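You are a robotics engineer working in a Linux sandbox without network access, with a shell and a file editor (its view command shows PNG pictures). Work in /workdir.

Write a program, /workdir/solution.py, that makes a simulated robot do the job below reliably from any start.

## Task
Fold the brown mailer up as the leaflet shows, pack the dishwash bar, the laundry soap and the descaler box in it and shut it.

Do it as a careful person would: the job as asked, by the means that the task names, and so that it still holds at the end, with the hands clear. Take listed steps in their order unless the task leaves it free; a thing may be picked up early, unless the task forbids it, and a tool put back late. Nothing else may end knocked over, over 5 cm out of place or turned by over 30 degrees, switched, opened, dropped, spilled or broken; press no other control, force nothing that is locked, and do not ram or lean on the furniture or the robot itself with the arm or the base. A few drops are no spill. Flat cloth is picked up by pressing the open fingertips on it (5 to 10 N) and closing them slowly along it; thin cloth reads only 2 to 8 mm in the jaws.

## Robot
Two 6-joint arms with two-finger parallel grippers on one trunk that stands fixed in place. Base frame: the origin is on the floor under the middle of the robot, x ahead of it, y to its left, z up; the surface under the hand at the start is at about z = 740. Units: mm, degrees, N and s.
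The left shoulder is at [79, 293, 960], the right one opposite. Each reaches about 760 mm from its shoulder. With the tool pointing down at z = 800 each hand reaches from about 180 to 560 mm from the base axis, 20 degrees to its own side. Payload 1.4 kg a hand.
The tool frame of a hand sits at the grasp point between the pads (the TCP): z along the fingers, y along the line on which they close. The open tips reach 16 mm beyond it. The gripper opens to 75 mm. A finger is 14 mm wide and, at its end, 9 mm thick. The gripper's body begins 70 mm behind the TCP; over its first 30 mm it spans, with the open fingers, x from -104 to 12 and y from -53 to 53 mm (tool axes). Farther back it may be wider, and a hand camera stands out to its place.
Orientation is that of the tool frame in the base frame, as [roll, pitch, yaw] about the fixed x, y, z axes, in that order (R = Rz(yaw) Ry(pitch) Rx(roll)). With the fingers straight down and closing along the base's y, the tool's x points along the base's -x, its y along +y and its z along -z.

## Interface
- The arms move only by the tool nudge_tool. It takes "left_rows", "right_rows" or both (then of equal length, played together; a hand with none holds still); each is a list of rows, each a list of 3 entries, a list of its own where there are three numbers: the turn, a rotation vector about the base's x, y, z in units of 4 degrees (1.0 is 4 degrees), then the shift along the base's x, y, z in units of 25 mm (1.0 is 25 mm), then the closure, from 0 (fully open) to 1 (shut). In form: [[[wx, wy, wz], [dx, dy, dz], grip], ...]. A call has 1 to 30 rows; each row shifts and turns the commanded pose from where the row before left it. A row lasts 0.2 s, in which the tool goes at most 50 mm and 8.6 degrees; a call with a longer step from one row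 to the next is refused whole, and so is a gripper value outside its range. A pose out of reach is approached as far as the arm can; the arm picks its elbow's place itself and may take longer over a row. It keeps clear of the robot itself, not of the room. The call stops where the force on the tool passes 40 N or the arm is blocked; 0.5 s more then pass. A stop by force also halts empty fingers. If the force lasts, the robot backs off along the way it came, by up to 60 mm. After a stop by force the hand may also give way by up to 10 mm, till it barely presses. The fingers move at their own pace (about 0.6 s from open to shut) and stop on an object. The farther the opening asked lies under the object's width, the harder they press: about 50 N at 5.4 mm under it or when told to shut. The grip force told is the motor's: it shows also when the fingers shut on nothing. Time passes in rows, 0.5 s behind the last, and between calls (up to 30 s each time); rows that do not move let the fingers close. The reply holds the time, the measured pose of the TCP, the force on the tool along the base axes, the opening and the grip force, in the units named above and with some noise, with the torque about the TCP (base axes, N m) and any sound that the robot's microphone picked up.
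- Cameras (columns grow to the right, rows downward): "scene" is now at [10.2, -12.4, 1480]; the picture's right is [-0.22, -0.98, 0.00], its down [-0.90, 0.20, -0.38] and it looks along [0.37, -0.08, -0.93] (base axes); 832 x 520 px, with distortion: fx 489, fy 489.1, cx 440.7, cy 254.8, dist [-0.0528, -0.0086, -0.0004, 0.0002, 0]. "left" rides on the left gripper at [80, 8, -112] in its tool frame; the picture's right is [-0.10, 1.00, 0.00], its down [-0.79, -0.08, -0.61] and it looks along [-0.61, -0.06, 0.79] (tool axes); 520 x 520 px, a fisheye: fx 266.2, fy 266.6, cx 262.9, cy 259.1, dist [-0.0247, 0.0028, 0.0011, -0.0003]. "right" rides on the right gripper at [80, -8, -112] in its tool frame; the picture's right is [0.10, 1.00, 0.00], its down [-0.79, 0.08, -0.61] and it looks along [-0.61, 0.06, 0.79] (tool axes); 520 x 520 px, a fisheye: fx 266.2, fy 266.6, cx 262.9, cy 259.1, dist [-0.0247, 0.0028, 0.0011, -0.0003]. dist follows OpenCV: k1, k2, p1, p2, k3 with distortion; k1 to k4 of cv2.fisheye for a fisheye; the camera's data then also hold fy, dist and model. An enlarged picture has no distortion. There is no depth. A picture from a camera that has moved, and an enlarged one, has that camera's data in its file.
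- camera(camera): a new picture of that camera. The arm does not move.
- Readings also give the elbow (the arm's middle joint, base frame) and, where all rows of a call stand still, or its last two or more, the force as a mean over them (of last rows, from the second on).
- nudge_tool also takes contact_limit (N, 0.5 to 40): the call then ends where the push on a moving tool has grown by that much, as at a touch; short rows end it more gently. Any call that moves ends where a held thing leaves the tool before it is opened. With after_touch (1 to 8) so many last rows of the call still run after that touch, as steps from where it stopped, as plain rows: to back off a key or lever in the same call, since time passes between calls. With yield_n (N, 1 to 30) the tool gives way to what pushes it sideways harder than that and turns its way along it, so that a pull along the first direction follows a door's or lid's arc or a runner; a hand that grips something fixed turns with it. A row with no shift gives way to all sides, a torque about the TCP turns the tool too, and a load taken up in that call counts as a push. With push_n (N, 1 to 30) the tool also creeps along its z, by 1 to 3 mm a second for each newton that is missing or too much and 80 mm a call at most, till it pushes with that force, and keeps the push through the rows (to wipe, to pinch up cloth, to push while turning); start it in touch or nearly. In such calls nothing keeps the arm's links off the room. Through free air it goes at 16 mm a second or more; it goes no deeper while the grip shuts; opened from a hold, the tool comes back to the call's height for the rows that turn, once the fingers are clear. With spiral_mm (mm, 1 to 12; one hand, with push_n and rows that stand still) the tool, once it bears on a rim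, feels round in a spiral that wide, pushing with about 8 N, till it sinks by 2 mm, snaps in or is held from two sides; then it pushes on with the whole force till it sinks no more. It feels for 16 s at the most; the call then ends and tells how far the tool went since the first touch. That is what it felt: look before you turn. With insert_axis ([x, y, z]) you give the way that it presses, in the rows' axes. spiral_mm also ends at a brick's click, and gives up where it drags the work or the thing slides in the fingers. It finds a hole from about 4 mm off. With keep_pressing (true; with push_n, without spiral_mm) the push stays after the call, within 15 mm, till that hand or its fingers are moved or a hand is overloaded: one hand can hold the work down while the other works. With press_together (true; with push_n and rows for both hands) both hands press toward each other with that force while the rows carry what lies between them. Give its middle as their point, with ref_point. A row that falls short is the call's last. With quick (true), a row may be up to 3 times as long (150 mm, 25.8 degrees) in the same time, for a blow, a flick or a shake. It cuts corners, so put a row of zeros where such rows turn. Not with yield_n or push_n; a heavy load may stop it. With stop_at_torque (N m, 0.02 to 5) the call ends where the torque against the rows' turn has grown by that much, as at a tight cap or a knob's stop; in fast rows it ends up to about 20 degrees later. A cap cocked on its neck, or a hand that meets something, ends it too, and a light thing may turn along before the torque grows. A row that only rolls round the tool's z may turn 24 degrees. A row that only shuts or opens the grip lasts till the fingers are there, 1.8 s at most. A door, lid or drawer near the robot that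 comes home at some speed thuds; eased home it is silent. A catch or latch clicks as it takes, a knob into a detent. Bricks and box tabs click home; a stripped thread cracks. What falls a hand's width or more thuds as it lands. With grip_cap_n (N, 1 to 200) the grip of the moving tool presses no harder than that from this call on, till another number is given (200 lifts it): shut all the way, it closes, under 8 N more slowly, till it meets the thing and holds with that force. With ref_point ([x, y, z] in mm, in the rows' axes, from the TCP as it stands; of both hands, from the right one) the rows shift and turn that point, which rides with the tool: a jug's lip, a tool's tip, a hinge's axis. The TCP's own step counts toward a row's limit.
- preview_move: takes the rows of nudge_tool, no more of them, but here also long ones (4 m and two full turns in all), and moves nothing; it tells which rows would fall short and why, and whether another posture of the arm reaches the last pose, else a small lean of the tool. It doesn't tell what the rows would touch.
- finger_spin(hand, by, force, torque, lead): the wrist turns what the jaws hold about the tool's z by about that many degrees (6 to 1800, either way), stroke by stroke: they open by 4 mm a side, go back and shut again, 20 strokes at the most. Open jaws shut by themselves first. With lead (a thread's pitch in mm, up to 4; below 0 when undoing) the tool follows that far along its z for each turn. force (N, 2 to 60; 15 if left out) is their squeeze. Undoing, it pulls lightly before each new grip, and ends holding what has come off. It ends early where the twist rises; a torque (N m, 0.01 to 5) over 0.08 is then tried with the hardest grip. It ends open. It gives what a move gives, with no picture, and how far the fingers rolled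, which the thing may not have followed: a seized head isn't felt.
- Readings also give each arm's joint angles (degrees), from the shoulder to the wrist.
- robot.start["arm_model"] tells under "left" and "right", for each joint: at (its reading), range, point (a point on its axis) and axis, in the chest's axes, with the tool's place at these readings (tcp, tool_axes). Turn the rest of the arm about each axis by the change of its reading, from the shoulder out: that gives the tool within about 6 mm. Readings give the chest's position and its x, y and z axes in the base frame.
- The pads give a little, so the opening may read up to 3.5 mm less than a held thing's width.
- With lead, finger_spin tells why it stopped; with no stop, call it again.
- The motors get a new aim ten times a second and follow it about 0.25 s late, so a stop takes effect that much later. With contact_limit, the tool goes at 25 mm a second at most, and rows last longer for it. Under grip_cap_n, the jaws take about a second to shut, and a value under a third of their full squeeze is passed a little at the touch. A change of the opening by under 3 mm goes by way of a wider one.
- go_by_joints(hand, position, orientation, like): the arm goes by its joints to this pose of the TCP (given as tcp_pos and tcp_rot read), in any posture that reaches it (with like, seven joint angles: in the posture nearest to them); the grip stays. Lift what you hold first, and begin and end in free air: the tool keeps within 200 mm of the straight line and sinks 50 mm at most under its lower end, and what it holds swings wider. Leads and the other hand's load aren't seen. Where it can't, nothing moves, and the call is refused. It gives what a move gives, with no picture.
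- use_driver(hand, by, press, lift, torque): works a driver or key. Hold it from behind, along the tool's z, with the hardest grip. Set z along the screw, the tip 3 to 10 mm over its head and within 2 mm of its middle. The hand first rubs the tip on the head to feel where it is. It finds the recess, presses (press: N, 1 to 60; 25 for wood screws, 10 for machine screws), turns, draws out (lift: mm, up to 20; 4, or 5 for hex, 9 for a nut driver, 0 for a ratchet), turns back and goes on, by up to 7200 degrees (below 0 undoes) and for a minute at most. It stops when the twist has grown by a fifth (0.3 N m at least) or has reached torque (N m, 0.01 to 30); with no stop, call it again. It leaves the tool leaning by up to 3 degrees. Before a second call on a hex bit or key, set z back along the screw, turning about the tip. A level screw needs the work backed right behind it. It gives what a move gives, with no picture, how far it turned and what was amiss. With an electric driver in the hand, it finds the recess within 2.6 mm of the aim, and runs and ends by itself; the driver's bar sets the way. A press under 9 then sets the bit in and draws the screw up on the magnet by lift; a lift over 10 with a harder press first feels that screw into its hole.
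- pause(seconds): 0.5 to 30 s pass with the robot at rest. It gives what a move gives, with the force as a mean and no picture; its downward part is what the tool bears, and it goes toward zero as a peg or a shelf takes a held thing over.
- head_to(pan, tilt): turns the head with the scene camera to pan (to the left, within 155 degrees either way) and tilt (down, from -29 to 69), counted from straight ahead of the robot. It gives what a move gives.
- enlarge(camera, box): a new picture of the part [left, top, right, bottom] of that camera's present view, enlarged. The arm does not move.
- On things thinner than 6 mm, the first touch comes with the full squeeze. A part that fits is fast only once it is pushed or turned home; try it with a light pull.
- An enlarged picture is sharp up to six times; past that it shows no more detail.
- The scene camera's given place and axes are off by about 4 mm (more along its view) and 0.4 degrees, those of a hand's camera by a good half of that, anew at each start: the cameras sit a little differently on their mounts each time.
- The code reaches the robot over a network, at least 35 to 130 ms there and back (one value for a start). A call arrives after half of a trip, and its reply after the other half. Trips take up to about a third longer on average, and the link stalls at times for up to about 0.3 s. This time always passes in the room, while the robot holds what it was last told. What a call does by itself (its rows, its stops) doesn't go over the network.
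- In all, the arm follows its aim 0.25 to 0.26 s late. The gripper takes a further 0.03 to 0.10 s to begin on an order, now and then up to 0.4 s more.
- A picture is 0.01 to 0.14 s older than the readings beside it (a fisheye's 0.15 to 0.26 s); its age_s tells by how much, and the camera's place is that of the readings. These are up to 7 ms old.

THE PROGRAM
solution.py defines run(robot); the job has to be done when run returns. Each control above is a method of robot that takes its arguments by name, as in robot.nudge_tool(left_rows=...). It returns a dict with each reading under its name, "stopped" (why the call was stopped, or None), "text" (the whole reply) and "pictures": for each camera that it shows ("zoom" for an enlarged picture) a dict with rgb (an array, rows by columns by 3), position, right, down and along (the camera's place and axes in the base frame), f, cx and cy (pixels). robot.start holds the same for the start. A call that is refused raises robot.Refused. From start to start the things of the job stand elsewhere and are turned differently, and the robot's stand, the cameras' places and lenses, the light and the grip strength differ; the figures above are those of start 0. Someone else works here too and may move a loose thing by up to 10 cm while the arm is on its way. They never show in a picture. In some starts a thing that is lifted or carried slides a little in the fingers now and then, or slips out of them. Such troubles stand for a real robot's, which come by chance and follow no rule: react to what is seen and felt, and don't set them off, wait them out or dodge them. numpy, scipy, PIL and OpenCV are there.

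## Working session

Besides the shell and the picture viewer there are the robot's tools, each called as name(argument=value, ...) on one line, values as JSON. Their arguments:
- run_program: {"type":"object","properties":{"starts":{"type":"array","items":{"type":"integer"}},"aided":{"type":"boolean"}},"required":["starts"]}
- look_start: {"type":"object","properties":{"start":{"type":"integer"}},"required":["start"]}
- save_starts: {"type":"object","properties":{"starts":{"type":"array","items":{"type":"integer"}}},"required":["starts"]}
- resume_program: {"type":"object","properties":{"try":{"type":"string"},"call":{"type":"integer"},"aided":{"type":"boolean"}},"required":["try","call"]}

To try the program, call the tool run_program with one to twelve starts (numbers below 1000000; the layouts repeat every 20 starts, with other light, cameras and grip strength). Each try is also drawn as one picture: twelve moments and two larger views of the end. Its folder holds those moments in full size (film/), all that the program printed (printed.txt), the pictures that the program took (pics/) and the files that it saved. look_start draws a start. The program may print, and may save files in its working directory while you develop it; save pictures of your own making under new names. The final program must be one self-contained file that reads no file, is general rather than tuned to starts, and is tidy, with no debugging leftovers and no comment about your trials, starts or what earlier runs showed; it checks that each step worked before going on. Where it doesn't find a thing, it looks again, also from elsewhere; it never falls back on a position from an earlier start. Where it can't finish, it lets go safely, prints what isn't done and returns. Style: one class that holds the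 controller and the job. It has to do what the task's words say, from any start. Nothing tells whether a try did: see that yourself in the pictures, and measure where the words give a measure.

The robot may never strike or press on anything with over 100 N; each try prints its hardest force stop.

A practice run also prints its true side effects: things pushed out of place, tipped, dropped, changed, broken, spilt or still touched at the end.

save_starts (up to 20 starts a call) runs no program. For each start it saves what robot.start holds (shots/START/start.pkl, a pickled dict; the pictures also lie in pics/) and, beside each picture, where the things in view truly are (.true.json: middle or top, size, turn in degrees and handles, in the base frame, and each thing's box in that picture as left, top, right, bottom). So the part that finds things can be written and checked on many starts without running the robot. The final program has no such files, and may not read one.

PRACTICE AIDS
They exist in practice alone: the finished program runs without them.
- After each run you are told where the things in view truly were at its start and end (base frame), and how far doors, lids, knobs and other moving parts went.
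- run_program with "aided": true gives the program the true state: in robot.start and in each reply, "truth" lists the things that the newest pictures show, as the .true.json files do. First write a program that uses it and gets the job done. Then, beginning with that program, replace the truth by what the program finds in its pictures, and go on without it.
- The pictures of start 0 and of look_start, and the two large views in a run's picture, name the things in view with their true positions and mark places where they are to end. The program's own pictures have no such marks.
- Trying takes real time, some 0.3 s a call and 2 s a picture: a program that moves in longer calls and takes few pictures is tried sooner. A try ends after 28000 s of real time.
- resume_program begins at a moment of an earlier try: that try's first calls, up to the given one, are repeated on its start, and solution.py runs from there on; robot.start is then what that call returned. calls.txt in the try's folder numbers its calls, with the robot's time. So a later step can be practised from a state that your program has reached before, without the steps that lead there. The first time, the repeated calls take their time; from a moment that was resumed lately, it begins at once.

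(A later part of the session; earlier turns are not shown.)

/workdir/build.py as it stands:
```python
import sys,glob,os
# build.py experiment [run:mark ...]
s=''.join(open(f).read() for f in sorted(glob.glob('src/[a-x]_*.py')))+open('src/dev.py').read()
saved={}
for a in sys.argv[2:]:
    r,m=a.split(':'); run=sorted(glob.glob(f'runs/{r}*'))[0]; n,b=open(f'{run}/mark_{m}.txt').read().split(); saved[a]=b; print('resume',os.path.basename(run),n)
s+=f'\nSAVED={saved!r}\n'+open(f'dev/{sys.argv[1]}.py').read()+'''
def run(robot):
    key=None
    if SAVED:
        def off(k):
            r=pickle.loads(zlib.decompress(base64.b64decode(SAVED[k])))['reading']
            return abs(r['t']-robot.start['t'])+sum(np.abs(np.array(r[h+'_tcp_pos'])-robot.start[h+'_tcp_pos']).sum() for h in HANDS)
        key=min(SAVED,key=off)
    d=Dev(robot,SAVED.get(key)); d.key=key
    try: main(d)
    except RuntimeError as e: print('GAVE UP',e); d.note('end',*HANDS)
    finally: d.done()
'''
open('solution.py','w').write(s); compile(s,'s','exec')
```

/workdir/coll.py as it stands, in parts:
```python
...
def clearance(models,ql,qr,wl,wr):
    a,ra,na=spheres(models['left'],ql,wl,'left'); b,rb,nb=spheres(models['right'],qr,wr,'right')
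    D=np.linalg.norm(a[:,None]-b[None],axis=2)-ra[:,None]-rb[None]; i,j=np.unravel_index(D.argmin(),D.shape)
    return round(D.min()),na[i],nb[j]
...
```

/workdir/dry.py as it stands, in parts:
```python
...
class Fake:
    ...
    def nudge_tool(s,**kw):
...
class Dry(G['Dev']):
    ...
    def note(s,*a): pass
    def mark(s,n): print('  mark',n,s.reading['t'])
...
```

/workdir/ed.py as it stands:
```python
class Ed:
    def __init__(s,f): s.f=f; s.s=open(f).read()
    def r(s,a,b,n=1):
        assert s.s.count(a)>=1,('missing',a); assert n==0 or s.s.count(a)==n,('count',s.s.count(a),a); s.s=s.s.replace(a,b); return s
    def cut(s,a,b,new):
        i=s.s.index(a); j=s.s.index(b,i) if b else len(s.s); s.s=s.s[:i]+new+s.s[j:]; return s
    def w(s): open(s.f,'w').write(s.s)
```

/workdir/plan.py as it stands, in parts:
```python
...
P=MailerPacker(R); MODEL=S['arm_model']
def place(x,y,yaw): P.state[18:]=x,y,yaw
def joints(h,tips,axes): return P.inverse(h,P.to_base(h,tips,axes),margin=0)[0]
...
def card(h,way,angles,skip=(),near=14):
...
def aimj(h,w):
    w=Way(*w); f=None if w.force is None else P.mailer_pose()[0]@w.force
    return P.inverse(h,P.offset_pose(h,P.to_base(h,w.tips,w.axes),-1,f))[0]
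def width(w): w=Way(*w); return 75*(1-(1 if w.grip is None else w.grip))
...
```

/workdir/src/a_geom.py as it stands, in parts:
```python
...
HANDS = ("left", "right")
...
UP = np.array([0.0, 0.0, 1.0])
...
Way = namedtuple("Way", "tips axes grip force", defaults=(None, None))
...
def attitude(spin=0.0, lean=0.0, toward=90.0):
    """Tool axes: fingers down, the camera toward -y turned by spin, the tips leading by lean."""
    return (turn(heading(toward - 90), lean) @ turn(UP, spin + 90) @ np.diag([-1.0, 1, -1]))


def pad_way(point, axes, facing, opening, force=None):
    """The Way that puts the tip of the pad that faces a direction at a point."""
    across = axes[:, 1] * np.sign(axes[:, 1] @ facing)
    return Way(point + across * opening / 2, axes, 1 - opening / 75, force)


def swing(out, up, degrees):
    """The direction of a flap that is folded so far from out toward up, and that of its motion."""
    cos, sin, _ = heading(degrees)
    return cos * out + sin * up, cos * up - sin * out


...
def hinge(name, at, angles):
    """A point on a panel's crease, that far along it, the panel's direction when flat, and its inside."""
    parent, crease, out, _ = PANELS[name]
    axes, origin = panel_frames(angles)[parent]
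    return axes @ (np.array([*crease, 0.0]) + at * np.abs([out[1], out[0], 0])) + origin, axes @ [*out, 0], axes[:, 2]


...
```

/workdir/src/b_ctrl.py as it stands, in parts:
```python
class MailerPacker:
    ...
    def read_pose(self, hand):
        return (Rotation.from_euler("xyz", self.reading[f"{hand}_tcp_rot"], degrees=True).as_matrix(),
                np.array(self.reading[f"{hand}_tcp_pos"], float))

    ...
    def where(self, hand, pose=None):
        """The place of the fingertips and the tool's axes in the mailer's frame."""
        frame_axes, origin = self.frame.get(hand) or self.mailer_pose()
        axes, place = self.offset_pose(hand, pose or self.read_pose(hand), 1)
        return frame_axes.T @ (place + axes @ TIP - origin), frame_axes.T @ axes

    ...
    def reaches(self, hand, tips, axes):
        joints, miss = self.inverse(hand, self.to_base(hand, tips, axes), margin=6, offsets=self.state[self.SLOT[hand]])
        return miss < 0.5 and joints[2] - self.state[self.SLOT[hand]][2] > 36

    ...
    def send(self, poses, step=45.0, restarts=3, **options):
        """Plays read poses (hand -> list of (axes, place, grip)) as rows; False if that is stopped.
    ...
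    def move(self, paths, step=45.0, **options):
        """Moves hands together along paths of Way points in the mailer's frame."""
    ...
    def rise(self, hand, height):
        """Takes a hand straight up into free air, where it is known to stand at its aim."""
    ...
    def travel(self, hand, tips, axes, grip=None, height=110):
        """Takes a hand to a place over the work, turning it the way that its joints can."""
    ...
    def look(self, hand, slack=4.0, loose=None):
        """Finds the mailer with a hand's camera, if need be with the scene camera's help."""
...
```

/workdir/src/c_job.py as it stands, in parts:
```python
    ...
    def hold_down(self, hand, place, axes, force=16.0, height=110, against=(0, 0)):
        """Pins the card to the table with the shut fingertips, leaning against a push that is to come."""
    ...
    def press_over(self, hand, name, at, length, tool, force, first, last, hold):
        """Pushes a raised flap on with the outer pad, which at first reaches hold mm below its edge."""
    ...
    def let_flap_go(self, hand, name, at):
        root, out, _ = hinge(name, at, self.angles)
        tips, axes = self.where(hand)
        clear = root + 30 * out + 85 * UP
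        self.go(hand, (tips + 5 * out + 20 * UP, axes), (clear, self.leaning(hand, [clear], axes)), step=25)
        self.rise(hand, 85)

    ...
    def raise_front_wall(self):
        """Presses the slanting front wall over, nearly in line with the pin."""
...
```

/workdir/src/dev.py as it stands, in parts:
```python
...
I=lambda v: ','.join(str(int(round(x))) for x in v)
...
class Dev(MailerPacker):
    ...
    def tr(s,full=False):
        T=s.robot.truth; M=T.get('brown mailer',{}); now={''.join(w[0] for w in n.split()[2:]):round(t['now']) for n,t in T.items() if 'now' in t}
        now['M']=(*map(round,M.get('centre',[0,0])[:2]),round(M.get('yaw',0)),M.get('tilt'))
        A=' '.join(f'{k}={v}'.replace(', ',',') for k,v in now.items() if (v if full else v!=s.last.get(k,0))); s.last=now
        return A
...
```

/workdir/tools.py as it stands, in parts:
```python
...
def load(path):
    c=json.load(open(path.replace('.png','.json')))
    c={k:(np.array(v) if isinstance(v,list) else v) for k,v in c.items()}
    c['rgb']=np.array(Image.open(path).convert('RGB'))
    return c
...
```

resume_program(try="064_start14", call=129, aided=true)

```text
start 14: the program ran to its end; ended at 214 s after 8 calls; force stops 1, the hardest at 40 N; side effects: parcel is still touched; parcel front is still touched; picture: runs/067_start14/film.png
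truly, at the start (base frame, mm): brown mailer middle [324.0, -141.0, 741.0], turned -85.0 degrees; dishwash bar middle [511.0, 231.0, 752.0], turned 101.0 degrees; brown mailer inside top [328.0, -141.0, 743.0], turned -85.0 degrees; laundry soap middle [428.0, 210.0, 752.0], turned 104.0 degrees; descaler box middle [346.0, 190.0, 752.0], turned 107.0 degrees; brown mailer left outer wall middle [312.0, -2.0, 741.0], turned to 0.0 degrees (shut 90.0, open 0.0); brown mailer back wall middle [422.0, -132.0, 741.0], turned to -0.0 degrees (shut 90.0, open 0.0); brown mailer front wall middle [227.0, -150.0, 741.0], turned to 0.0 degrees (shut 90.0, open 0.0); brown mailer left wall top middle [309.0, 33.0, 741.0], turned to 0.0 degrees (shut 90.0, open 0.0); brown mailer left back ear middle [409.0, 2.0, 741.0], turned to 0.0 degrees (shut 90.0, open 0.0); brown mailer left front ear middle [216.0, -15.0, 741.0], turned to -0.0 degrees (shut 90.0, open 0.0); bath cleaner card middle [246.0, 574.0, 778.0], turned -90.0 degrees; shelf divider middle [310.0, 397.0, 775.0], turned 0.0 degrees; brown mailer left inner wall middle [306.0, 67.0, 741.0], turned to 0.0 degrees (shut 90.0, open 0.0); shelf divider middle [360.0, 397.0, 775.0], turned 0.0 degrees; brown mailer right outer wall middle [336.0, -280.0, 741.0], turned to 0.0 degrees (shut 90.0, open 0.0)
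truly, at the end (base frame, mm): brown mailer middle [366.0, -146.0, 741.0], turned -101.0 degrees; dishwash bar middle [511.0, 231.0, 752.0], turned 101.0 degrees; brown mailer inside top [370.0, -147.0, 743.0], turned -101.0 degrees; laundry soap middle [428.0, 210.0, 752.0], turned 104.0 degrees; descaler box middle [346.0, 190.0, 752.0], turned 107.0 degrees; brown mailer front wall middle [274.0, -128.0, 756.0], turned to 28.2 degrees (shut 90.0, open 0.0); brown mailer left front ear middle [301.0, 4.0, 756.0], turned to 1.0 degrees (shut 90.0, open 0.0); brown mailer back wall middle [441.0, -161.0, 772.0], turned to 72.2 degrees (shut 90.0, open 0.0); brown mailer right outer wall middle [338.0, -284.0, 742.0], turned to 0.2 degrees (shut 90.0, open 0.0); brown mailer right back ear middle [421.0, -294.0, 768.0], turned to -14.0 degrees (shut 90.0, open 0.0); brown mailer left outer wall middle [393.0, -9.0, 742.0], turned to 0.2 degrees (shut 90.0, open 0.0); brown mailer right wall top middle [332.0, -318.0, 742.0], turned to -0.1 degrees (shut 90.0, open 0.0); brown mailer right front ear middle [248.0, -260.0, 756.0], turned to 0.0 degrees (shut 90.0, open 0.0); brown mailer left wall top middle [400.0, 25.0, 742.0], turned to 0.1 degrees (shut 90.0, open 0.0); brown mailer lid middle [514.0, -176.0, 803.0], turned to -71.1 degrees (shut 90.0, open 0.0); brown mailer right inner wall middle [325.0, -351.0, 742.0], turned to -0.0 degrees (shut 90.0, open 0.0)
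truly, parts that move: brown mailer left outer wall turns from 90 (shut) to 0 (open) degrees: 0 at the start, 0 to 0.7 on the way, 0.2 at the end; brown mailer back wall turns from 90 (shut) to 0 (open) degrees: -0 at the start, -0 to 72.8 on the way, 72.2 at the end; brown mailer front wall turns from 90 (shut) to 0 (open) degrees: 0 at the start, 0 to 28.2 on the way, 28.2 at the end; brown mailer left wall top turns from 90 (shut) to 0 (open) degrees: 0 at the start, 0 to 0.2 on the way, 0.1 at the end; brown mailer left back ear turns from 90 (shut) to 0 (open) degrees: 0 at the start, -14.5 to 0 on the way, -14.5 at the end; brown mailer left front ear turns from 90 (shut) to 0 (open) degrees: -0 at the start, -0 to 1.3 on the way, 1 at the end; brown mailer left inner wall turns from 90 (shut) to 0 (open) degrees: 0 at the start, 0 to 0 on the way, 0 at the end; brown mailer right outer wall turns from 90 (shut) to 0 (open) degrees: 0 at the start, 0 to 0.2 on the way, 0.2 at the end
133 press 2.3 r:36,12,2 lag-18,26,15 F2,1,20 w0.0 low=0 rbe=-14 bw=72 lbe=-14 M=(362,-150,-100,0)
   STOP 137 stopped in row 5 (right hand): the force on the tool passed its limit at 40 N (the readings are from after the stop); the commanded pose is now the measured one
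GAVE UP the left hand was stopped on its way
137 end l:-60,-84,16 lag0,0,0 F0,0,1 w59.6 r:32,17,8 lag0,0,0 F-1,0,4 w0.0 l=-71 M=(366,-146,-101,0)
```

```bash
cd /workdir && cat > dev/x2.py <<'E'
def main(d):
    d.quiet=('look','lift','touch')
    go=d.go
    def slow(hand,*path,**o):
        if hand=='left' and len(path)>5:
            path=[Way(*p) for p in path]
            t,a=d.where('left')
            go(hand,(t,a,.5)); d.note('closed',*HANDS); go(hand,(t,a,0.))
            for w in path[:3]:
                rows=[]
                d.move({hand:[w._replace(grip=None)]},**o); d.note('nogrip',*HANDS)
            d.move({hand:[w]},**o); d.note('grip',*HANDS)
            go(hand,*path[3:],**o)
        else: go(hand,*path,**o)
    d.go=slow
    d.raise_front_wall(); d.mark('front')
E
python3 build.py x2 064_start14:start; python3 - <<'E'
import sys; sys.path.insert(0,'/workdir')
from plan import *
place(352,-150,-100); got=[]; P.go=lambda h,*p,**o: got.extend(p); P.note=lambda *a:None
P.press_over("left","front",-60,62.3,attitude(-90,30,0),4.5,28,138,18)
for w in got: print(w.tips,width(w),w.force,aimj('left',w))
E
```

```text
resume 064_start14 129
[-60. -84.  13.] 75.0 [0. 9. 0.] [ 54.  37. 108.   6.  74. -43.]
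[-60. -79.  26.] 70.69166666666666 [0. 9. 0.] [ 54.  36. 106.   9.  74. -43.]
[-60. -74.  38.] 60.608333333333334 [0. 8. 1.] [ 54.  34. 106.  10.  75. -44.]
[-60. -68.  48.] 50.525000000000006 [0. 6. 1.] [ 54.  32. 107.  10.  76. -44.]
[-60. -60.  54.] 41.74814814814814 [0. 5. 1.] [ 55.  31. 108.   9.  77. -44.]
[-60. -48.  57.] 40.11851851851852 [0. 4. 0.] [ 55.  31. 109.   8.  79. -46.]
[-60. -38.  57.] 38.48888888888889 [-0.  4. -1.] [ 55.  31. 110.   5.  81. -47.]
[-60. -28.  55.] 36.85925925925926 [-0.  4. -2.] [ 55.  32. 111.   2.  83. -48.]
[-60. -20.  50.] 35.22962962962963 [-0.  4. -3.] [ 54.  33. 111.   1.  83. -49.]
[-60. -13.  43.] 32.800000000000004 [-0.  3. -3.] [ 54.  35. 110.   1.  83. -49.]
```

resume_program(try="064_start14", call=129, aided=true)

```text
start 14: the program ran to its end; ended at 222 s after 14 calls; force stops 1, the hardest at 40 N; side effects: parcel is still touched; parcel front is still touched; picture: runs/068_start14/film.png
truly, at the start (base frame, mm): brown mailer middle [324.0, -141.0, 741.0], turned -85.0 degrees; dishwash bar middle [511.0, 231.0, 752.0], turned 101.0 degrees; brown mailer inside top [328.0, -141.0, 743.0], turned -85.0 degrees; laundry soap middle [428.0, 210.0, 752.0], turned 104.0 degrees; descaler box middle [346.0, 190.0, 752.0], turned 107.0 degrees; brown mailer left outer wall middle [312.0, -2.0, 741.0], turned to 0.0 degrees (shut 90.0, open 0.0); brown mailer back wall middle [422.0, -132.0, 741.0], turned to -0.0 degrees (shut 90.0, open 0.0); brown mailer front wall middle [227.0, -150.0, 741.0], turned to 0.0 degrees (shut 90.0, open 0.0); brown mailer left wall top middle [309.0, 33.0, 741.0], turned to 0.0 degrees (shut 90.0, open 0.0); brown mailer left back ear middle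 [409.0, 2.0, 741.0], turned to 0.0 degrees (shut 90.0, open 0.0); brown mailer left front ear middle [216.0, -15.0, 741.0], turned to -0.0 degrees (shut 90.0, open 0.0); bath cleaner card middle [246.0, 574.0, 778.0], turned -90.0 degrees; shelf divider middle [310.0, 397.0, 775.0], turned 0.0 degrees; brown mailer left inner wall middle [306.0, 67.0, 741.0], turned to 0.0 degrees (shut 90.0, open 0.0); shelf divider middle [360.0, 397.0, 775.0], turned 0.0 degrees; brown mailer right outer wall middle [336.0, -280.0, 741.0], turned to 0.0 degrees (shut 90.0, open 0.0)
truly, at the end (base frame, mm): brown mailer middle [365.0, -149.0, 741.0], turned -101.0 degrees; dishwash bar middle [511.0, 231.0, 752.0], turned 101.0 degrees; brown mailer inside top [369.0, -150.0, 743.0], turned -101.0 degrees; descaler box middle [346.0, 190.0, 752.0], turned 107.0 degrees; brown mailer front wall middle [318.0, -140.0, 767.0], turned to 126.9 degrees (shut 90.0, open 0.0); brown mailer left front ear middle [343.0, -7.0, 766.0], turned to 0.2 degrees (shut 90.0, open 0.0); brown mailer back wall middle [439.0, -163.0, 772.0], turned to 73.2 degrees (shut 90.0, open 0.0); brown mailer right outer wall middle [338.0, -286.0, 742.0], turned to 0.2 degrees (shut 90.0, open 0.0); brown mailer left outer wall middle [391.0, -12.0, 742.0], turned to 0.2 degrees (shut 90.0, open 0.0); brown mailer right front ear middle [292.0, -272.0, 766.0], turned to -0.2 degrees (shut 90.0, open 0.0); brown mailer right back ear middle [420.0, -296.0, 768.0], turned to -14.6 degrees (shut 90.0, open 0.0); brown mailer left wall top middle [398.0, 23.0, 742.0], turned to 0.1 degrees (shut 90.0, open 0.0); brown mailer right wall top middle [332.0, -321.0, 742.0], turned to -0.1 degrees (shut 90.0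, open 0.0); brown mailer left back ear middle [471.0, -33.0, 768.0], turned to -14.2 degrees (shut 90.0, open 0.0); brown mailer lid middle [512.0, -177.0, 804.0], turned to -71.4 degrees (shut 90.0, open 0.0); brown mailer left inner wall middle [405.0, 56.0, 742.0], turned to 0.0 degrees (shut 90.0, open 0.0)
truly, parts that move: brown mailer left outer wall turns from 90 (shut) to 0 (open) degrees: 0 at the start, 0 to 0.7 on the way, 0.2 at the end; brown mailer back wall turns from 90 (shut) to 0 (open) degrees: -0 at the start, -0 to 73.8 on the way, 73.2 at the end; brown mailer front wall turns from 90 (shut) to 0 (open) degrees: 0 at the start, 0 to 127 on the way, 126.9 at the end; brown mailer left wall top turns from 90 (shut) to 0 (open) degrees: 0 at the start, 0 to 0.2 on the way, 0.1 at the end; brown mailer left back ear turns from 90 (shut) to 0 (open) degrees: 0 at the start, -14.5 to 0 on the way, -14.2 at the end; brown mailer left front ear turns from 90 (shut) to 0 (open) degrees: -0 at the start, -0 to 1.3 on the way, 0.2 at the end; brown mailer left inner wall turns from 90 (shut) to 0 (open) degrees: 0 at the start, 0 to 0 on the way, 0 at the end; brown mailer right outer wall turns from 90 (shut) to 0 (open) degrees: 0 at the start, 0 to 0.8 on the way, 0.2 at the end
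133 press 2.3 r:36,12,2 lag-18,26,15 F2,2,19 w0.0 low=0 rbe=-15 bw=72 lbe=-14 M=(362,-150,-100,0)
137 closed l:-59,-98,16 lag0,-4,2 F-4,-4,8 w39.3 r:38,12,2 lag-18,25,14 F5,2,26 w0.0 l=-71 fw=33 bw=74 row=1
139 nogrip l:-57,-76,17 lag-5,-31,-7 F-2,-10,4 w75.0 r:38,13,2 lag-18,26,15 F2,1,20 w0.0 fw=28
140 nogrip l:-57,-69,29 lag-5,-29,-7 F-2,-7,1 w75.0 r:38,13,2 lag-18,26,15 F2,2,21 w0.0 fw=40
141 nogrip l:-57,-60,41 lag-4,-19,-7 F-1,-4,-2 w75.0 r:38,13,2 lag-18,26,15 F2,2,21 w0.0 fw=52
142 grip l:-56,-62,42 lag-4,-21,-6 F0,-3,0 w60.3 r:38,13,2 lag-18,26,15 F2,1,21 w0.0 fw=58
   STOP 143 stopped in row 7 (right hand): the force on the tool passed its limit at 40 N (the readings are from after the stop); the commanded pose is now the measured one
GAVE UP the left hand was stopped on its way
143 end l:-58,-21,42 lag0,0,0 F-1,-3,4 w33.2 r:32,18,7 lag0,0,0 F1,3,6 w0.0 lfe=0 fw=127 bw=73 row=0 M=(365,-149,-101,0)
```

```bash
cd /workdir && python3 - <<'E'
from ed import Ed
Ed('src/c_job.py').r('attitude(30, 36, 160), force=20','attitude(30, 36, 160), force=13').r('(0.2 * np.array([*against, 0])','(0.27 * np.array([*against, 0])').r('attitude(0, 25, 90 - 90 * s), force=20','attitude(0, 25, 90 - 90 * s), force=15').w()
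E
python3 build.py x1 064_start14:start
```

```text
resume 064_start14 129
```

resume_program(try="064_start14", call=129, aided=true)

```text
start 14: the program ran to its end; ended at 215 s after 8 calls; force stops 1, the hardest at 40 N; side effects: parcel is still touched; parcel front is still touched; picture: runs/069_start14/film.png
truly, at the start (base frame, mm): brown mailer middle [324.0, -141.0, 741.0], turned -85.0 degrees; dishwash bar middle [511.0, 231.0, 752.0], turned 101.0 degrees; brown mailer inside top [328.0, -141.0, 743.0], turned -85.0 degrees; laundry soap middle [428.0, 210.0, 752.0], turned 104.0 degrees; descaler box middle [346.0, 190.0, 752.0], turned 107.0 degrees; brown mailer left outer wall middle [312.0, -2.0, 741.0], turned to 0.0 degrees (shut 90.0, open 0.0); brown mailer back wall middle [422.0, -132.0, 741.0], turned to -0.0 degrees (shut 90.0, open 0.0); brown mailer front wall middle [227.0, -150.0, 741.0], turned to 0.0 degrees (shut 90.0, open 0.0); brown mailer left wall top middle [309.0, 33.0, 741.0], turned to 0.0 degrees (shut 90.0, open 0.0); brown mailer left back ear middle [409.0, 2.0, 741.0], turned to 0.0 degrees (shut 90.0, open 0.0); brown mailer left front ear middle [216.0, -15.0, 741.0], turned to -0.0 degrees (shut 90.0, open 0.0); bath cleaner card middle [246.0, 574.0, 778.0], turned -90.0 degrees; shelf divider middle [310.0, 397.0, 775.0], turned 0.0 degrees; brown mailer left inner wall middle [306.0, 67.0, 741.0], turned to 0.0 degrees (shut 90.0, open 0.0); shelf divider middle [360.0, 397.0, 775.0], turned 0.0 degrees; brown mailer right outer wall middle [336.0, -280.0, 741.0], turned to 0.0 degrees (shut 90.0, open 0.0)
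truly, at the end (base frame, mm): brown mailer middle [386.0, -151.0, 742.0], turned -109.0 degrees; dishwash bar middle [511.0, 231.0, 752.0], turned 101.0 degrees; brown mailer inside top [390.0, -152.0, 743.0], turned -109.0 degrees; laundry soap middle [428.0, 210.0, 752.0], turned 104.0 degrees; descaler box middle [346.0, 190.0, 752.0], turned 107.0 degrees; brown mailer front wall middle [307.0, -123.0, 767.0], turned to 55.2 degrees (shut 90.0, open 0.0); brown mailer left front ear middle [352.0, 4.0, 767.0], turned to 1.0 degrees (shut 90.0, open 0.0); brown mailer back wall middle [458.0, -176.0, 771.0], turned to 71.4 degrees (shut 90.0, open 0.0); brown mailer right outer wall middle [340.0, -283.0, 742.0], turned to 0.1 degrees (shut 90.0, open 0.0); brown mailer right back ear middle [419.0, -305.0, 768.0], turned to -13.3 degrees (shut 90.0, open 0.0); brown mailer right front ear middle [262.0, -250.0, 766.0], turned to 0.0 degrees (shut 90.0, open 0.0); brown mailer right wall top middle [328.0, -316.0, 742.0], turned to -0.1 degrees (shut 90.0, open 0.0); brown mailer left outer wall middle [433.0, -19.0, 742.0], turned to 0.0 degrees (shut 90.0, open 0.0); brown mailer left wall top middle [444.0, 14.0, 742.0], turned to 0.1 degrees (shut 90.0, open 0.0); brown mailer lid middle [529.0, -201.0, 800.0], turned to -72.1 degrees (shut 90.0, open 0.0); brown mailer right inner wall middle [316.0, -348.0, 742.0], turned to -0.1 degrees (shut 90.0, open 0.0)
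truly, parts that move: brown mailer left outer wall turns from 90 (shut) to 0 (open) degrees: 0 at the start, 0 to 0.7 on the way, 0 at the end; brown mailer back wall turns from 90 (shut) to 0 (open) degrees: -0 at the start, -0 to 72.8 on the way, 71.4 at the end; brown mailer front wall turns from 90 (shut) to 0 (open) degrees: 0 at the start, 0 to 55.2 on the way, 55.2 at the end; brown mailer left wall top turns from 90 (shut) to 0 (open) degrees: 0 at the start, 0 to 0.2 on the way, 0.1 at the end; brown mailer left back ear turns from 90 (shut) to 0 (open) degrees: 0 at the start, -14.5 to 0 on the way, -14.5 at the end; brown mailer left front ear turns from 90 (shut) to 0 (open) degrees: -0 at the start, -0 to 1.3 on the way, 1 at the end; brown mailer left inner wall turns from 90 (shut) to 0 (open) degrees: 0 at the start, 0 to 0 on the way, 0 at the end; brown mailer right outer wall turns from 90 (shut) to 0 (open) degrees: 0 at the start, 0 to 0.1 on the way, 0.1 at the end
133 press 0.8 r:35,14,3 lag-12,21,11 F3,1,14 w0.0 low=0 rbe=-15 bw=72 lbe=-14 M=(361,-150,-100,0)
   STOP 137 stopped in row 12 (right hand): the force on the tool passed its limit at 40 N (the readings are from after the stop); the commanded pose is now the measured one
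GAVE UP the left hand was stopped on its way
137 end l:-67,-46,46 lag0,0,0 F-3,-4,0 w45.1 r:31,26,8 lag0,0,0 F0,2,3 w0.0 l=-72 rbe=-13 fw=52 M=(384,-150,-109,0)
```

```bash
cd /workdir && for r in 056_start17 059_start17 061_start14; do grep -A14 "def raise_front_wall" runs/$r/solution.py | grep -E "hold_down|tool =|press_over"; done; python3 - <<'E'
import pickle,numpy as np
for run,a in (('056_start17',147),('059_start17',145),('061_start14',140),('064_start17',146),('069_start14',137)):
    L=pickle.load(open(f'runs/{run}/log.pkl','rb'))
    for i,tag,r in L:
        if i in (a-1,a) and 'left_joint angles' in r: print(run,i,r['left_joint angles'],r['right_joint angles'],r['right_finger_force'],r['right_contact_force'],r['right_moment'])
E
```

```text
        self.hold_down("right", (10, 28), attitude(45, 25, 180), force=18, height=140)
        tool = attitude(-90, 20, 0)
        self.press_over("left", "front", -60, 62.3, tool, 4.5, int(self.angles["front"]), 136, 14)
        self.hold_down("right", (10, 28), attitude(45, 25, 180), force=18, height=140)
        tool = attitude(-90, 20, 0)
        self.press_over("left", "front", -60, 62.3, tool, 4.5, int(self.angles["front"]), 136, 15, 8)
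        self.hold_down("right", (32, 18), attitude(60, 35, 175), force=21, height=140)
        tool = attitude(-90, 26, 0)
        self.press_over("left", "front", -60, 62.3, tool, 4.5, int(self.angles["front"]), 136, 15, 8)
056_start17 146 [61.4, 44.9, 0.0, 88.3, 29.4, 79.3, -35.7] [9.4, 32.7, 0.0, 118.4, 19.2, 68.3, -28.7] 38.2 [0.5, -0.4, 18.4] [0.05, 0.08, 0.0]
056_start17 147 [60.6, 43.1, 0.0, 90.3, 18.2, 93.0, -42.0] [9.4, 32.6, 0.0, 118.6, 19.0, 68.2, -28.8] 37.6 [2.6, -1.8, 19.6] [0.01, 0.08, 0.01]
059_start17 144 [61.6, 45.0, 0.0, 87.8, 29.3, 79.3, -35.5] [9.6, 32.6, 0.0, 118.1, 18.6, 68.7, -28.8] 38.6 [0.1, 0.1, 15.1] [0.07, -0.4, -0.06]
059_start17 145 [60.7, 42.9, 0.0, 90.5, 18.3, 92.6, -41.8] [9.3, 32.6, 0.0, 118.1, 18.4, 68.8, -28.9] 38.6 [3.1, -0.3, 14.5] [0.0, 0.03, 0.0]
061_start14 139 [56.0, 36.5, 0.0, 105.1, 18.8, 70.6, -39.7] [7.7, 26.8, 0.0, 131.5, 5.6, 58.8, -39.7] 40.5 [1.8, 1.1, 16.0] [0.12, 0.0, -0.04]
061_start14 140 [54.2, 34.9, 0.0, 100.9, 23.6, 72.2, -42.4] [7.6, 26.7, 0.0, 131.2, 5.4, 57.9, -39.4] 0.1 [1.7, 0.0, 2.7] [0.02, -0.05, -0.05]
064_start17 145 [60.1, 42.3, 0.0, 96.2, 19.5, 75.3, -36.8] [3.3, 26.4, 0.0, 132.1, 9.6, 58.7, -47.6] 38.4 [1.2, -1.1, 20.5] [0.05, 0.0, 0.0]
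064_start17 146 [59.4, 43.5, 0.0, 93.6, 21.9, 75.6, -37.1] [3.1, 26.0, 0.0, 131.9, 9.1, 57.3, -47.4] 0.1 [0.5, -0.1, 3.9] [0.01, 0.0, -0.04]
069_start14 136 [55.2, 36.7, 0.0, 108.6, 12.1, 67.8, -39.5] [5.3, 25.2, 0.0, 138.0, -6.3, 60.8, -11.5] 38.8 [0.4, -2.0, 14.6] [0.01, -0.03, -0.01]
069_start14 137 [54.3, 32.2, 0.0, 109.2, 9.3, 77.5, -46.0] [5.2, 25.2, 0.0, 138.1, -9.3, 59.7, -10.8] 0.0 [1.6, -0.4, 3.1] [-0.01, 0.08, 0.0]
```

```bash
cd /workdir && cat > dev/x2.py <<'E'
def main(d):
    d.quiet=('look','lift','touch','press')
    for place,ax in (((32,18),attitude(30,36,160)),((10,28),attitude(45,25,180))):
        d.hold_down('right',place,ax,force=15,height=100)
        r=d.robot
        print('free left',r.nudge_tool(left_rows=[[[0,0,0],[0,0,1],0.],[[0,0,0],[0,0,-1],1.]]*2)['right_contact_force'])
        for v in ((.4,0,0),(-.4,0,0),(0,.4,0),(0,-.4,0)):
            for k in range(2):
                d.reading=q=r.nudge_tool(right_rows=[[[0,0,0],list(v),1.]]*3)
                print(v,I(d.where('right')[0]),q['right_contact_force'],q['right_joint angles'],d.tr())
                if q['stopped']: break
            if q['stopped']: break
        d.aim={h:d.read_pose(h) for h in HANDS}
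        d.rise('right',100); d.look('right',slack=15)
E
python3 build.py x2 064_start14:start
```

```text
resume 064_start14 129
```

resume_program(try="064_start14", call=129, aided=true)

```text
start 14: the program ran to its end; ended at 231 s after 23 calls; force stops 2, the hardest at 40 N; side effects: none; picture: runs/070_start14/film.png
truly, at the start (base frame, mm): brown mailer middle [324.0, -141.0, 741.0], turned -85.0 degrees; dishwash bar middle [511.0, 231.0, 752.0], turned 101.0 degrees; brown mailer inside top [328.0, -141.0, 743.0], turned -85.0 degrees; laundry soap middle [428.0, 210.0, 752.0], turned 104.0 degrees; descaler box middle [346.0, 190.0, 752.0], turned 107.0 degrees; brown mailer left outer wall middle [312.0, -2.0, 741.0], turned to 0.0 degrees (shut 90.0, open 0.0); brown mailer back wall middle [422.0, -132.0, 741.0], turned to -0.0 degrees (shut 90.0, open 0.0); brown mailer front wall middle [227.0, -150.0, 741.0], turned to 0.0 degrees (shut 90.0, open 0.0); brown mailer left wall top middle [309.0, 33.0, 741.0], turned to 0.0 degrees (shut 90.0, open 0.0); brown mailer left back ear middle [409.0, 2.0, 741.0], turned to 0.0 degrees (shut 90.0, open 0.0); brown mailer left front ear middle [216.0, -15.0, 741.0], turned to -0.0 degrees (shut 90.0, open 0.0); bath cleaner card middle [246.0, 574.0, 778.0], turned -90.0 degrees; shelf divider middle [310.0, 397.0, 775.0], turned 0.0 degrees; brown mailer left inner wall middle [306.0, 67.0, 741.0], turned to 0.0 degrees (shut 90.0, open 0.0); shelf divider middle [360.0, 397.0, 775.0], turned 0.0 degrees; brown mailer right outer wall middle [336.0, -280.0, 741.0], turned to 0.0 degrees (shut 90.0, open 0.0)
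truly, at the end (base frame, mm): brown mailer middle [386.0, -127.0, 741.0], turned -100.0 degrees; dishwash bar middle [511.0, 231.0, 752.0], turned 101.0 degrees; brown mailer inside top [390.0, -128.0, 743.0], turned -100.0 degrees; laundry soap middle [428.0, 210.0, 752.0], turned 104.0 degrees; descaler box middle [346.0, 190.0, 752.0], turned 107.0 degrees; brown mailer left front ear middle [317.0, 21.0, 756.0], turned to 0.7 degrees (shut 90.0, open 0.0); brown mailer back wall middle [464.0, -141.0, 771.0], turned to 67.2 degrees (shut 90.0, open 0.0); brown mailer lid middle [540.0, -154.0, 794.0], turned to -72.3 degrees (shut 90.0, open 0.0); brown mailer front wall middle [293.0, -111.0, 756.0], turned to 27.6 degrees (shut 90.0, open 0.0); brown mailer right back ear middle [446.0, -274.0, 767.0], turned to -10.6 degrees (shut 90.0, open 0.0); brown mailer left outer wall middle [410.0, 11.0, 742.0], turned to 0.2 degrees (shut 90.0, open 0.0); brown mailer right lid wing middle [527.0, -250.0, 817.0], turned to 88.5 degrees (shut 90.0, open 0.0); brown mailer left wall top middle [416.0, 45.0, 742.0], turned to -0.0 degrees (shut 90.0, open 0.0); brown mailer right outer wall middle [363.0, -265.0, 742.0], turned to 0.1 degrees (shut 90.0, open 0.0); brown mailer left lid wing middle [559.0, -61.0, 817.0], turned to 95.2 degrees (shut 90.0, open 0.0); brown mailer left inner wall middle [422.0, 79.0, 742.0], turned to -0.0 degrees (shut 90.0, open 0.0)
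truly, parts that move: brown mailer left outer wall turns from 90 (shut) to 0 (open) degrees: 0 at the start, 0 to 0.7 on the way, 0.2 at the end; brown mailer back wall turns from 90 (shut) to 0 (open) degrees: -0 at the start, -0 to 72.8 on the way, 67.2 at the end; brown mailer front wall turns from 90 (shut) to 0 (open) degrees: 0 at the start, 0 to 28.2 on the way, 27.6 at the end; brown mailer left wall top turns from 90 (shut) to 0 (open) degrees: 0 at the start, 0 to 0.2 on the way, -0 at the end; brown mailer left back ear turns from 90 (shut) to 0 (open) degrees: 0 at the start, -14.5 to 0 on the way, -10.6 at the end; brown mailer left front ear turns from 90 (shut) to 0 (open) degrees: -0 at the start, -0 to 1.3 on the way, 0.7 at the end; brown mailer left inner wall turns from 90 (shut) to 0 (open) degrees: 0 at the start, 0 to 0 on the way, -0 at the end; brown mailer right outer wall turns from 90 (shut) to 0 (open) degrees: 0 at the start, 0 to 0.3 on the way, 0.1 at the end
free left [-0.4, -1.8, 14.8]
(0.4, 0, 0) 34,18,3 [-6.7, -4.2, 22.7] [4.7, 28.8, 0.0, 130.9, 3.3, 59.6, -11.5] low=0 rbe=-15 bw=72 lbe=-14 M=(361,-150,-100,0)
   STOP 136 stopped in row 3 (right hand): the force on the tool passed its limit at 40 N (the readings are from after the stop); the commanded pose is now the measured one
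(0.4, 0, 0) 27,21,7 [-0.4, 0.9, 2.2] [4.4, 31.0, 0.0, 126.2, 8.6, 56.8, -11.2] l=-74 rbe=-10 bw=66 M=(368,-146,-100,0)
  look 138 right 176 0.65 M 364,-150,-100 rw=91 lw=94 b=69 l=-66 lbe=-12 rbe=-14 f=29
free left [-0.5, -1.3, 15.6]
(0.4, 0, 0) 13,32,1 [-6.8, -0.3, 12.4] [12.8, 38.8, 0.0, 107.6, 26.7, 67.0, -21.0] rlw=88 rbe=-8 bw=60 M=(370,-147,-100,0)
(0.4, 0, 0) 11,56,1 [-6.2, -0.8, 11.7] [11.8, 43.8, 0.0, 98.2, 32.7, 67.2, -22.1] l=-71 rbe=-7 bw=57 lbe=-7 M=(391,-148,-99,0)
(-0.4, 0, 0) 9,54,1 [2.5, -1.7, 14.7] [12.6, 38.8, 0.0, 107.0, 22.7, 68.0, -21.7] bw=58
(-0.4, 0, 0) 8,50,2 [4.5, -1.5, 11.3] [13.6, 34.1, 0.0, 115.6, 12.7, 69.6, -21.5] 
(0, 0.4, 0) -1,47,1 [2.2, -9.6, 21.1] [17.6, 34.6, 0.0, 113.9, 14.4, 75.6, -18.4] l=-72 rbe=-9 bw=64 lbe=-9 M=(389,-142,-99,0)
   STOP 150 stopped in row 3 (right hand): the force on the tool passed its limit at 40 N (the readings are from after the stop); the commanded pose is now the measured one
(0, 0.4, 0) -15,44,3 [0.9, -0.7, 7.4] [20.6, 35.3, 0.0, 111.6, 16.2, 78.3, -15.5] rbe=-11 bw=67 lbe=-11 M=(386,-127,-100,0)
```

```bash
cd /workdir && cat > tmp/c.py <<'E'
import sys; sys.path.insert(0,'/workdir')
from plan import *
import itertools
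P.note=lambda *a:None
ang={'back':70,'lid':-68,'left wing':92,'right wing':92,'front':30}
for X in (352,372):
  place(X,-150,-100); res=[]
  for at,lean in ((-65,30),):
    got=[]; P.go=lambda h,*p,**o: got.extend(p)
    P.press_over("left","front",at,62.3,attitude(-90,lean,0),4.5,28,138,18)
    L=[(aimj('left',w),width(w)) for w in (got[0],got[1],got[5],got[-1])]
    for xy,sp,ln,tw in itertools.product(((10,28),(20,20),(32,18),(30,32)),(15,30,45,60),(15,20,25),(135,160,180,200)):
        pin=Way(np.array([*xy,3.]),attitude(sp,ln,tw),1,15*np.array([0,-.27,-1]))
        if not P.reaches('right',pin.tips,pin.axes): continue
        c=min(card('right',pin,{**ang,'front':f},('floor',))[0] for f in (30,90,140))
        if c<8: continue
        q=aimj('right',pin); a=min(coll.clearance(MODEL,l,q,w,0)[0] for l,w in L)
        res.append((a,xy,sp,ln,tw,c,round(joints('right',pin.tips,pin.axes)[2])))
  for ln in (15,20,25):
    for r in sorted([r for r in res if r[3]==ln],reverse=True)[:4]: print(X,r)
  print([r for r in res if r[1:5]==((10,28),45,25,180)])
E
python3 tmp/c.py
```

```text
352 (41, (32, 18), 15, 15, 135, 11, 126)
352 (40, (32, 18), 30, 15, 160, 8, 122)
352 (35, (32, 18), 45, 15, 180, 10, 118)
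352 (31, (20, 20), 15, 15, 135, 9, 125)
352 (45, (32, 18), 30, 20, 160, 11, 126)
352 (45, (32, 18), 15, 20, 135, 16, 132)
352 (41, (32, 18), 45, 20, 180, 11, 120)
352 (37, (30, 32), 45, 20, 160, 9, 124)
352 (52, (32, 18), 30, 25, 160, 14, 130)
352 (52, (30, 32), 15, 25, 135, 10, 134)
352 (50, (32, 18), 15, 25, 135, 14, 137)
352 (47, (32, 18), 45, 25, 180, 12, 122)
[]
372 (41, (32, 18), 15, 15, 135, 11, 121)
372 (40, (32, 18), 30, 15, 160, 8, 117)
372 (35, (32, 18), 45, 15, 180, 10, 112)
372 (31, (20, 20), 15, 15, 135, 9, 119)
372 (45, (32, 18), 30, 20, 160, 11, 121)
372 (45, (32, 18), 15, 20, 135, 16, 127)
372 (41, (32, 18), 45, 20, 180, 11, 114)
372 (37, (30, 32), 45, 20, 160, 9, 118)
372 (52, (30, 32), 15, 25, 135, 10, 129)
372 (51, (32, 18), 30, 25, 160, 14, 125)
372 (50, (32, 18), 15, 25, 135, 14, 132)
372 (47, (32, 18), 45, 25, 180, 12, 117)
[]
```

```bash
cd /workdir && python3 - <<'E'
from ed import Ed
Ed('src/c_job.py').r('attitude(30, 36, 160), force=13','attitude(42, 20, 178), force=17').r('hinge("front", -60, self.angles)','hinge("front", -65, self.angles)').r('"front", -60, 62.3','"front", -65, 62.3').r('let_flap_go("left", "front", -60)','let_flap_go("left", "front", -65)').w()
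E
python3 build.py x1 064_start14:start
```

```text
resume 064_start14 129
```

resume_program(try="064_start14", call=129, aided=true)

```text
start 14: the program ran to its end; ended at 213 s after 8 calls; force stops 1, the hardest at 40 N; side effects: parcel is still touched; parcel front is still touched; picture: runs/071_start14/film.png
truly, at the start (base frame, mm): brown mailer middle [324.0, -141.0, 741.0], turned -85.0 degrees; dishwash bar middle [511.0, 231.0, 752.0], turned 101.0 degrees; brown mailer inside top [328.0, -141.0, 743.0], turned -85.0 degrees; laundry soap middle [428.0, 210.0, 752.0], turned 104.0 degrees; descaler box middle [346.0, 190.0, 752.0], turned 107.0 degrees; brown mailer left outer wall middle [312.0, -2.0, 741.0], turned to 0.0 degrees (shut 90.0, open 0.0); brown mailer back wall middle [422.0, -132.0, 741.0], turned to -0.0 degrees (shut 90.0, open 0.0); brown mailer front wall middle [227.0, -150.0, 741.0], turned to 0.0 degrees (shut 90.0, open 0.0); brown mailer left wall top middle [309.0, 33.0, 741.0], turned to 0.0 degrees (shut 90.0, open 0.0); brown mailer left back ear middle [409.0, 2.0, 741.0], turned to 0.0 degrees (shut 90.0, open 0.0); brown mailer left front ear middle [216.0, -15.0, 741.0], turned to -0.0 degrees (shut 90.0, open 0.0); bath cleaner card middle [246.0, 574.0, 778.0], turned -90.0 degrees; shelf divider middle [310.0, 397.0, 775.0], turned 0.0 degrees; brown mailer left inner wall middle [306.0, 67.0, 741.0], turned to 0.0 degrees (shut 90.0, open 0.0); shelf divider middle [360.0, 397.0, 775.0], turned 0.0 degrees; brown mailer right outer wall middle [336.0, -280.0, 741.0], turned to 0.0 degrees (shut 90.0, open 0.0)
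truly, at the end (base frame, mm): brown mailer middle [364.0, -150.0, 741.0], turned -102.0 degrees; dishwash bar middle [511.0, 231.0, 752.0], turned 101.0 degrees; brown mailer inside top [368.0, -151.0, 743.0], turned -102.0 degrees; laundry soap middle [428.0, 210.0, 752.0], turned 104.0 degrees; descaler box middle [346.0, 190.0, 752.0], turned 107.0 degrees; brown mailer left front ear middle [300.0, 0.0, 756.0], turned to 1.1 degrees (shut 90.0, open 0.0); brown mailer front wall middle [272.0, -132.0, 756.0], turned to 28.1 degrees (shut 90.0, open 0.0); brown mailer back wall middle [439.0, -166.0, 772.0], turned to 72.3 degrees (shut 90.0, open 0.0); brown mailer right outer wall middle [336.0, -288.0, 742.0], turned to 0.1 degrees (shut 90.0, open 0.0); brown mailer right back ear middle [418.0, -298.0, 768.0], turned to -14.3 degrees (shut 90.0, open 0.0); brown mailer left outer wall middle [392.0, -13.0, 742.0], turned to 0.1 degrees (shut 90.0, open 0.0); brown mailer right wall top middle [329.0, -322.0, 742.0], turned to -0.0 degrees (shut 90.0, open 0.0); brown mailer right front ear middle [246.0, -264.0, 756.0], turned to 0.0 degrees (shut 90.0, open 0.0); brown mailer left wall top middle [399.0, 21.0, 742.0], turned to 0.1 degrees (shut 90.0, open 0.0); brown mailer lid middle [512.0, -180.0, 803.0], turned to -70.7 degrees (shut 90.0, open 0.0); brown mailer right lid wing middle [493.0, -276.0, 827.0], turned to 89.9 degrees (shut 90.0, open 0.0)
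truly, parts that move: brown mailer left outer wall turns from 90 (shut) to 0 (open) degrees: 0 at the start, 0 to 0.7 on the way, 0.1 at the end; brown mailer back wall turns from 90 (shut) to 0 (open) degrees: -0 at the start, -0 to 72.8 on the way, 72.3 at the end; brown mailer front wall turns from 90 (shut) to 0 (open) degrees: 0 at the start, 0 to 28.2 on the way, 28.1 at the end; brown mailer left wall top turns from 90 (shut) to 0 (open) degrees: 0 at the start, 0 to 0.2 on the way, 0.1 at the end; brown mailer left back ear turns from 90 (shut) to 0 (open) degrees: 0 at the start, -14.5 to 0 on the way, -14.5 at the end; brown mailer left front ear turns from 90 (shut) to 0 (open) degrees: -0 at the start, -0 to 1.3 on the way, 1.1 at the end; brown mailer left inner wall turns from 90 (shut) to 0 (open) degrees: 0 at the start, 0 to 0 on the way, 0 at the end; brown mailer right outer wall turns from 90 (shut) to 0 (open) degrees: 0 at the start, 0 to 0.1 on the way, 0.1 at the end
133 press 1.7 r:36,14,2 lag-8,17,5 F0,3,18 w0.0 rbe=-15 lbe=-14 M=(361,-151,-99,0)
   STOP 137 stopped in row 5 (right hand): the force on the tool passed its limit at 40 N (the readings are from after the stop); the commanded pose is now the measured one
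GAVE UP the left hand was stopped on its way
137 end l:-67,-84,18 lag0,0,0 F0,0,0 w60.0 r:34,19,6 lag0,0,0 F0,1,3 w0.0 low=0 l=-71 rbe=-14 bw=72 M=(364,-150,-101,0)
```

```bash
cd /workdir && cat > dev/x2.py <<'E'
def main(d):
    d.quiet=('look','lift','touch','press')
    go=d.go; tool=attitude(-90,30,0)
    for v in ('air','nogrip','slow','both','loose','base'):
        d.hold_down("right", (32, 18), attitude(42, 20, 178), force=17, height=40 if v!='air' else 140, against=(0, -1))
        if v=='loose': d.reading=d.robot.nudge_tool(right_rows=[[[0,0,0],[0,0,0],.92]]*2); d.grip['right']=.92
        root,out,up=hinge('front',-65,d.angles)
        b=lambda: pad_way(root + 62.3 * swing(out, up, d.angles["front"])[0] + 10 * out - 18 * UP, tool, -out, 75).tips
        d.travel('left',b()+60*UP,tool,0.,75); d.look('left',slack=8,loose={'front':8})
        got=[]; d.go=lambda h,*p,**o: got.extend(p); d.quiet+=('front',)
        d.press_over("left", "front", -65, 62.3, tool, 4.5, 28, 138, 18); d.go=go
        path=got[:3]
        if v=='air': path=[w._replace(tips=w.tips+40*UP) for w in path]
        else: d.go('left',(b(),tool))
        if v=='nogrip': path=[w._replace(grip=None,tips=w.tips+[0,(75-75*(1-w.grip))/2,0]) for w in path]
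        P={'left':path}
        if v=='both': P['right']=[d.where('right',d.aim['right'])]*3
        ok=d.move(P,step=6 if v=='slow' else 20); d.note(v+str(ok),*HANDS)
        d.move({'left':[(b(),tool,0.),(b()+60*UP,tool)]},step=20); d.rise('right',40); d.look('left',slack=10,loose={'front':8})
E
python3 build.py x2 064_start14:start
```

```text
resume 064_start14 129
```

resume_program(try="064_start14", call=129, aided=true)

```text
start 14: the program ran to its end; ended at 282 s after 67 calls; force stops 1, the hardest at 40 N; side effects: none; picture: runs/072_start14/film.png
truly, at the start (base frame, mm): brown mailer middle [324.0, -141.0, 741.0], turned -85.0 degrees; dishwash bar middle [511.0, 231.0, 752.0], turned 101.0 degrees; brown mailer inside top [328.0, -141.0, 743.0], turned -85.0 degrees; laundry soap middle [428.0, 210.0, 752.0], turned 104.0 degrees; descaler box middle [346.0, 190.0, 752.0], turned 107.0 degrees; brown mailer left outer wall middle [312.0, -2.0, 741.0], turned to 0.0 degrees (shut 90.0, open 0.0); brown mailer back wall middle [422.0, -132.0, 741.0], turned to -0.0 degrees (shut 90.0, open 0.0); brown mailer front wall middle [227.0, -150.0, 741.0], turned to 0.0 degrees (shut 90.0, open 0.0); brown mailer left wall top middle [309.0, 33.0, 741.0], turned to 0.0 degrees (shut 90.0, open 0.0); brown mailer left back ear middle [409.0, 2.0, 741.0], turned to 0.0 degrees (shut 90.0, open 0.0); brown mailer left front ear middle [216.0, -15.0, 741.0], turned to -0.0 degrees (shut 90.0, open 0.0); bath cleaner card middle [246.0, 574.0, 778.0], turned -90.0 degrees; shelf divider middle [310.0, 397.0, 775.0], turned 0.0 degrees; brown mailer left inner wall middle [306.0, 67.0, 741.0], turned to 0.0 degrees (shut 90.0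, open 0.0); shelf divider middle [360.0, 397.0, 775.0], turned 0.0 degrees; brown mailer right outer wall middle [336.0, -280.0, 741.0], turned to 0.0 degrees (shut 90.0, open 0.0)
truly, at the end (base frame, mm): brown mailer middle [369.0, -159.0, 741.0], turned -107.0 degrees; dishwash bar middle [511.0, 231.0, 752.0], turned 101.0 degrees; brown mailer inside top [373.0, -160.0, 743.0], turned -107.0 degrees; laundry soap middle [428.0, 210.0, 752.0], turned 104.0 degrees; descaler box middle [346.0, 190.0, 752.0], turned 107.0 degrees; brown mailer back wall middle [442.0, -182.0, 772.0], turned to 72.3 degrees (shut 90.0, open 0.0); brown mailer left front ear middle [321.0, -3.0, 757.0], turned to 0.9 degrees (shut 90.0, open 0.0); brown mailer front wall middle [280.0, -132.0, 757.0], turned to 29.7 degrees (shut 90.0, open 0.0); brown mailer right outer wall middle [328.0, -293.0, 742.0], turned to 0.5 degrees (shut 90.0, open 0.0); brown mailer right back ear middle [408.0, -312.0, 768.0], turned to -13.9 degrees (shut 90.0, open 0.0); brown mailer right front ear middle [241.0, -261.0, 756.0], turned to 0.0 degrees (shut 90.0, open 0.0); brown mailer right wall top middle [317.0, -326.0, 742.0], turned to -0.2 degrees (shut 90.0, open 0.0); brown mailer left outer wall middle [411.0, -26.0, 742.0], turned to 0.1 degrees (shut 90.0, open 0.0); brown mailer lid middle [513.0, -204.0, 802.0], turned to -72.0 degrees (shut 90.0, open 0.0); brown mailer right lid wing middle [486.0, -297.0, 826.0], turned to 89.8 degrees (shut 90.0, open 0.0); brown mailer left wall top middle [421.0, 8.0, 742.0], turned to 0.1 degrees (shut 90.0, open 0.0)
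truly, parts that move: brown mailer left outer wall turns from 90 (shut) to 0 (open) degrees: 0 at the start, 0 to 0.7 on the way, 0.1 at the end; brown mailer back wall turns from 90 (shut) to 0 (open) degrees: -0 at the start, -0 to 72.8 on the way, 72.3 at the end; brown mailer front wall turns from 90 (shut) to 0 (open) degrees: 0 at the start, 0 to 58.8 on the way, 29.7 at the end; brown mailer left wall top turns from 90 (shut) to 0 (open) degrees: 0 at the start, 0 to 0.2 on the way, 0.1 at the end; brown mailer left back ear turns from 90 (shut) to 0 (open) degrees: 0 at the start, -14.5 to 0 on the way, -14.5 at the end; brown mailer left front ear turns from 90 (shut) to 0 (open) degrees: -0 at the start, -0 to 1.3 on the way, 0.9 at the end; brown mailer left inner wall turns from 90 (shut) to 0 (open) degrees: 0 at the start, 0 to 0 on the way, -0 at the end; brown mailer right outer wall turns from 90 (shut) to 0 (open) degrees: 0 at the start, 0 to 0.8 on the way, 0.5 at the end
136 airTrue l:-56,-41,87 lag2,-1,-1 F0,0,-1 w61.0 r:38,16,2 lag-8,16,5 F0,3,17 w0.0 low=0 rbe=-15 lbe=-14 M=(360,-151,-99,0)
147 nogripTrue l:-63,-60,40 lag-5,-27,-8 F-1,-7,1 w74.8 r:34,15,2 lag-11,18,5 F1,3,18 w0.0 fw=50 M=(361,-152,-101,0)
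159 slowTrue l:-63,-64,39 lag-6,-24,-9 F0,-3,0 w60.3 r:33,14,2 lag-14,18,6 F2,3,18 w0.0 l=-71 rbe=-14 fw=54 row=1 M=(362,-153,-102,0)
   STOP 170 stopped in row 5 (right hand): the force on the tool passed its limit at 40 N (the readings are from after the stop); the commanded pose is now the measured one
170 bothFalse l:-66,-84,17 lag0,0,0 F-1,-2,-1 w60.8 r:31,17,5 lag0,0,0 F1,2,6 w0.0 fw=28 M=(365,-155,-104,0)
182 looseTrue l:-65,-58,41 lag-8,-19,-7 F1,-2,-1 w60.8 r:35,12,3 lag-13,16,6 F1,3,18 w5.6 l=-72 fw=58 bw=72 M=(369,-157,-106,0)
193 baseTrue l:-65,-58,40 lag-7,-21,-8 F0,-2,-2 w60.8 r:36,13,2 lag-12,17,5 F1,4,19 w0.0 fw=59 M=(371,-159,-107,0)
```

```bash
cd /workdir && python3 - <<'E'
from ed import Ed
Ed('src/b_ctrl.py').r('direction=-UP, **options):','direction=-UP):').r('insert_axis=axis.tolist(), **options)','insert_axis=axis.tolist())').r('''        Where the robot halts only because card has slid out of the jaws, the way is taken up again.
''','''        The way is taken up again where the robot halts only because card has slid out of the jaws,
        or because of a jolt on the hand that holds the mailer down.
''').r('''                self.aim = {hand: self.read_pose(hand) for hand in HANDS}
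                slid = re.search(r"row (\\d+).*left the tool", self.reading["stopped"])
                if not (slid and restarts):
                    return False
                row = first + int(slid[1]) - 1
                self.grip.update({hand: rows[hand][row][2] for hand in rows})
''','''                resting = {hand: [(*self.aim[hand], self.grip[hand])] for hand in HANDS if hand not in poses}
                self.aim = {hand: self.read_pose(hand) for hand in HANDS}
                halt = re.search(r"row (\\d+) \\((\\w+) hand\\)", self.reading["stopped"])
                if not (halt and restarts and (halt[2] in resting or "left the tool" in self.reading["stopped"])):
                    return False
                row = first + int(halt[1]) - 1
                self.grip.update({hand: rows[hand][row][2] for hand in rows})
                if resting and not self.send(resting, 12, 0):
                    return False
''').w()
Ed('src/c_job.py').r(', keep_pressing=True','').r('2 + (last - first) // 13)), step=20)','2 + (last - first) // 13)), step=12)').w()
E
python3 build.py x1 064_start14:start
```

```text
resume 064_start14 129
```

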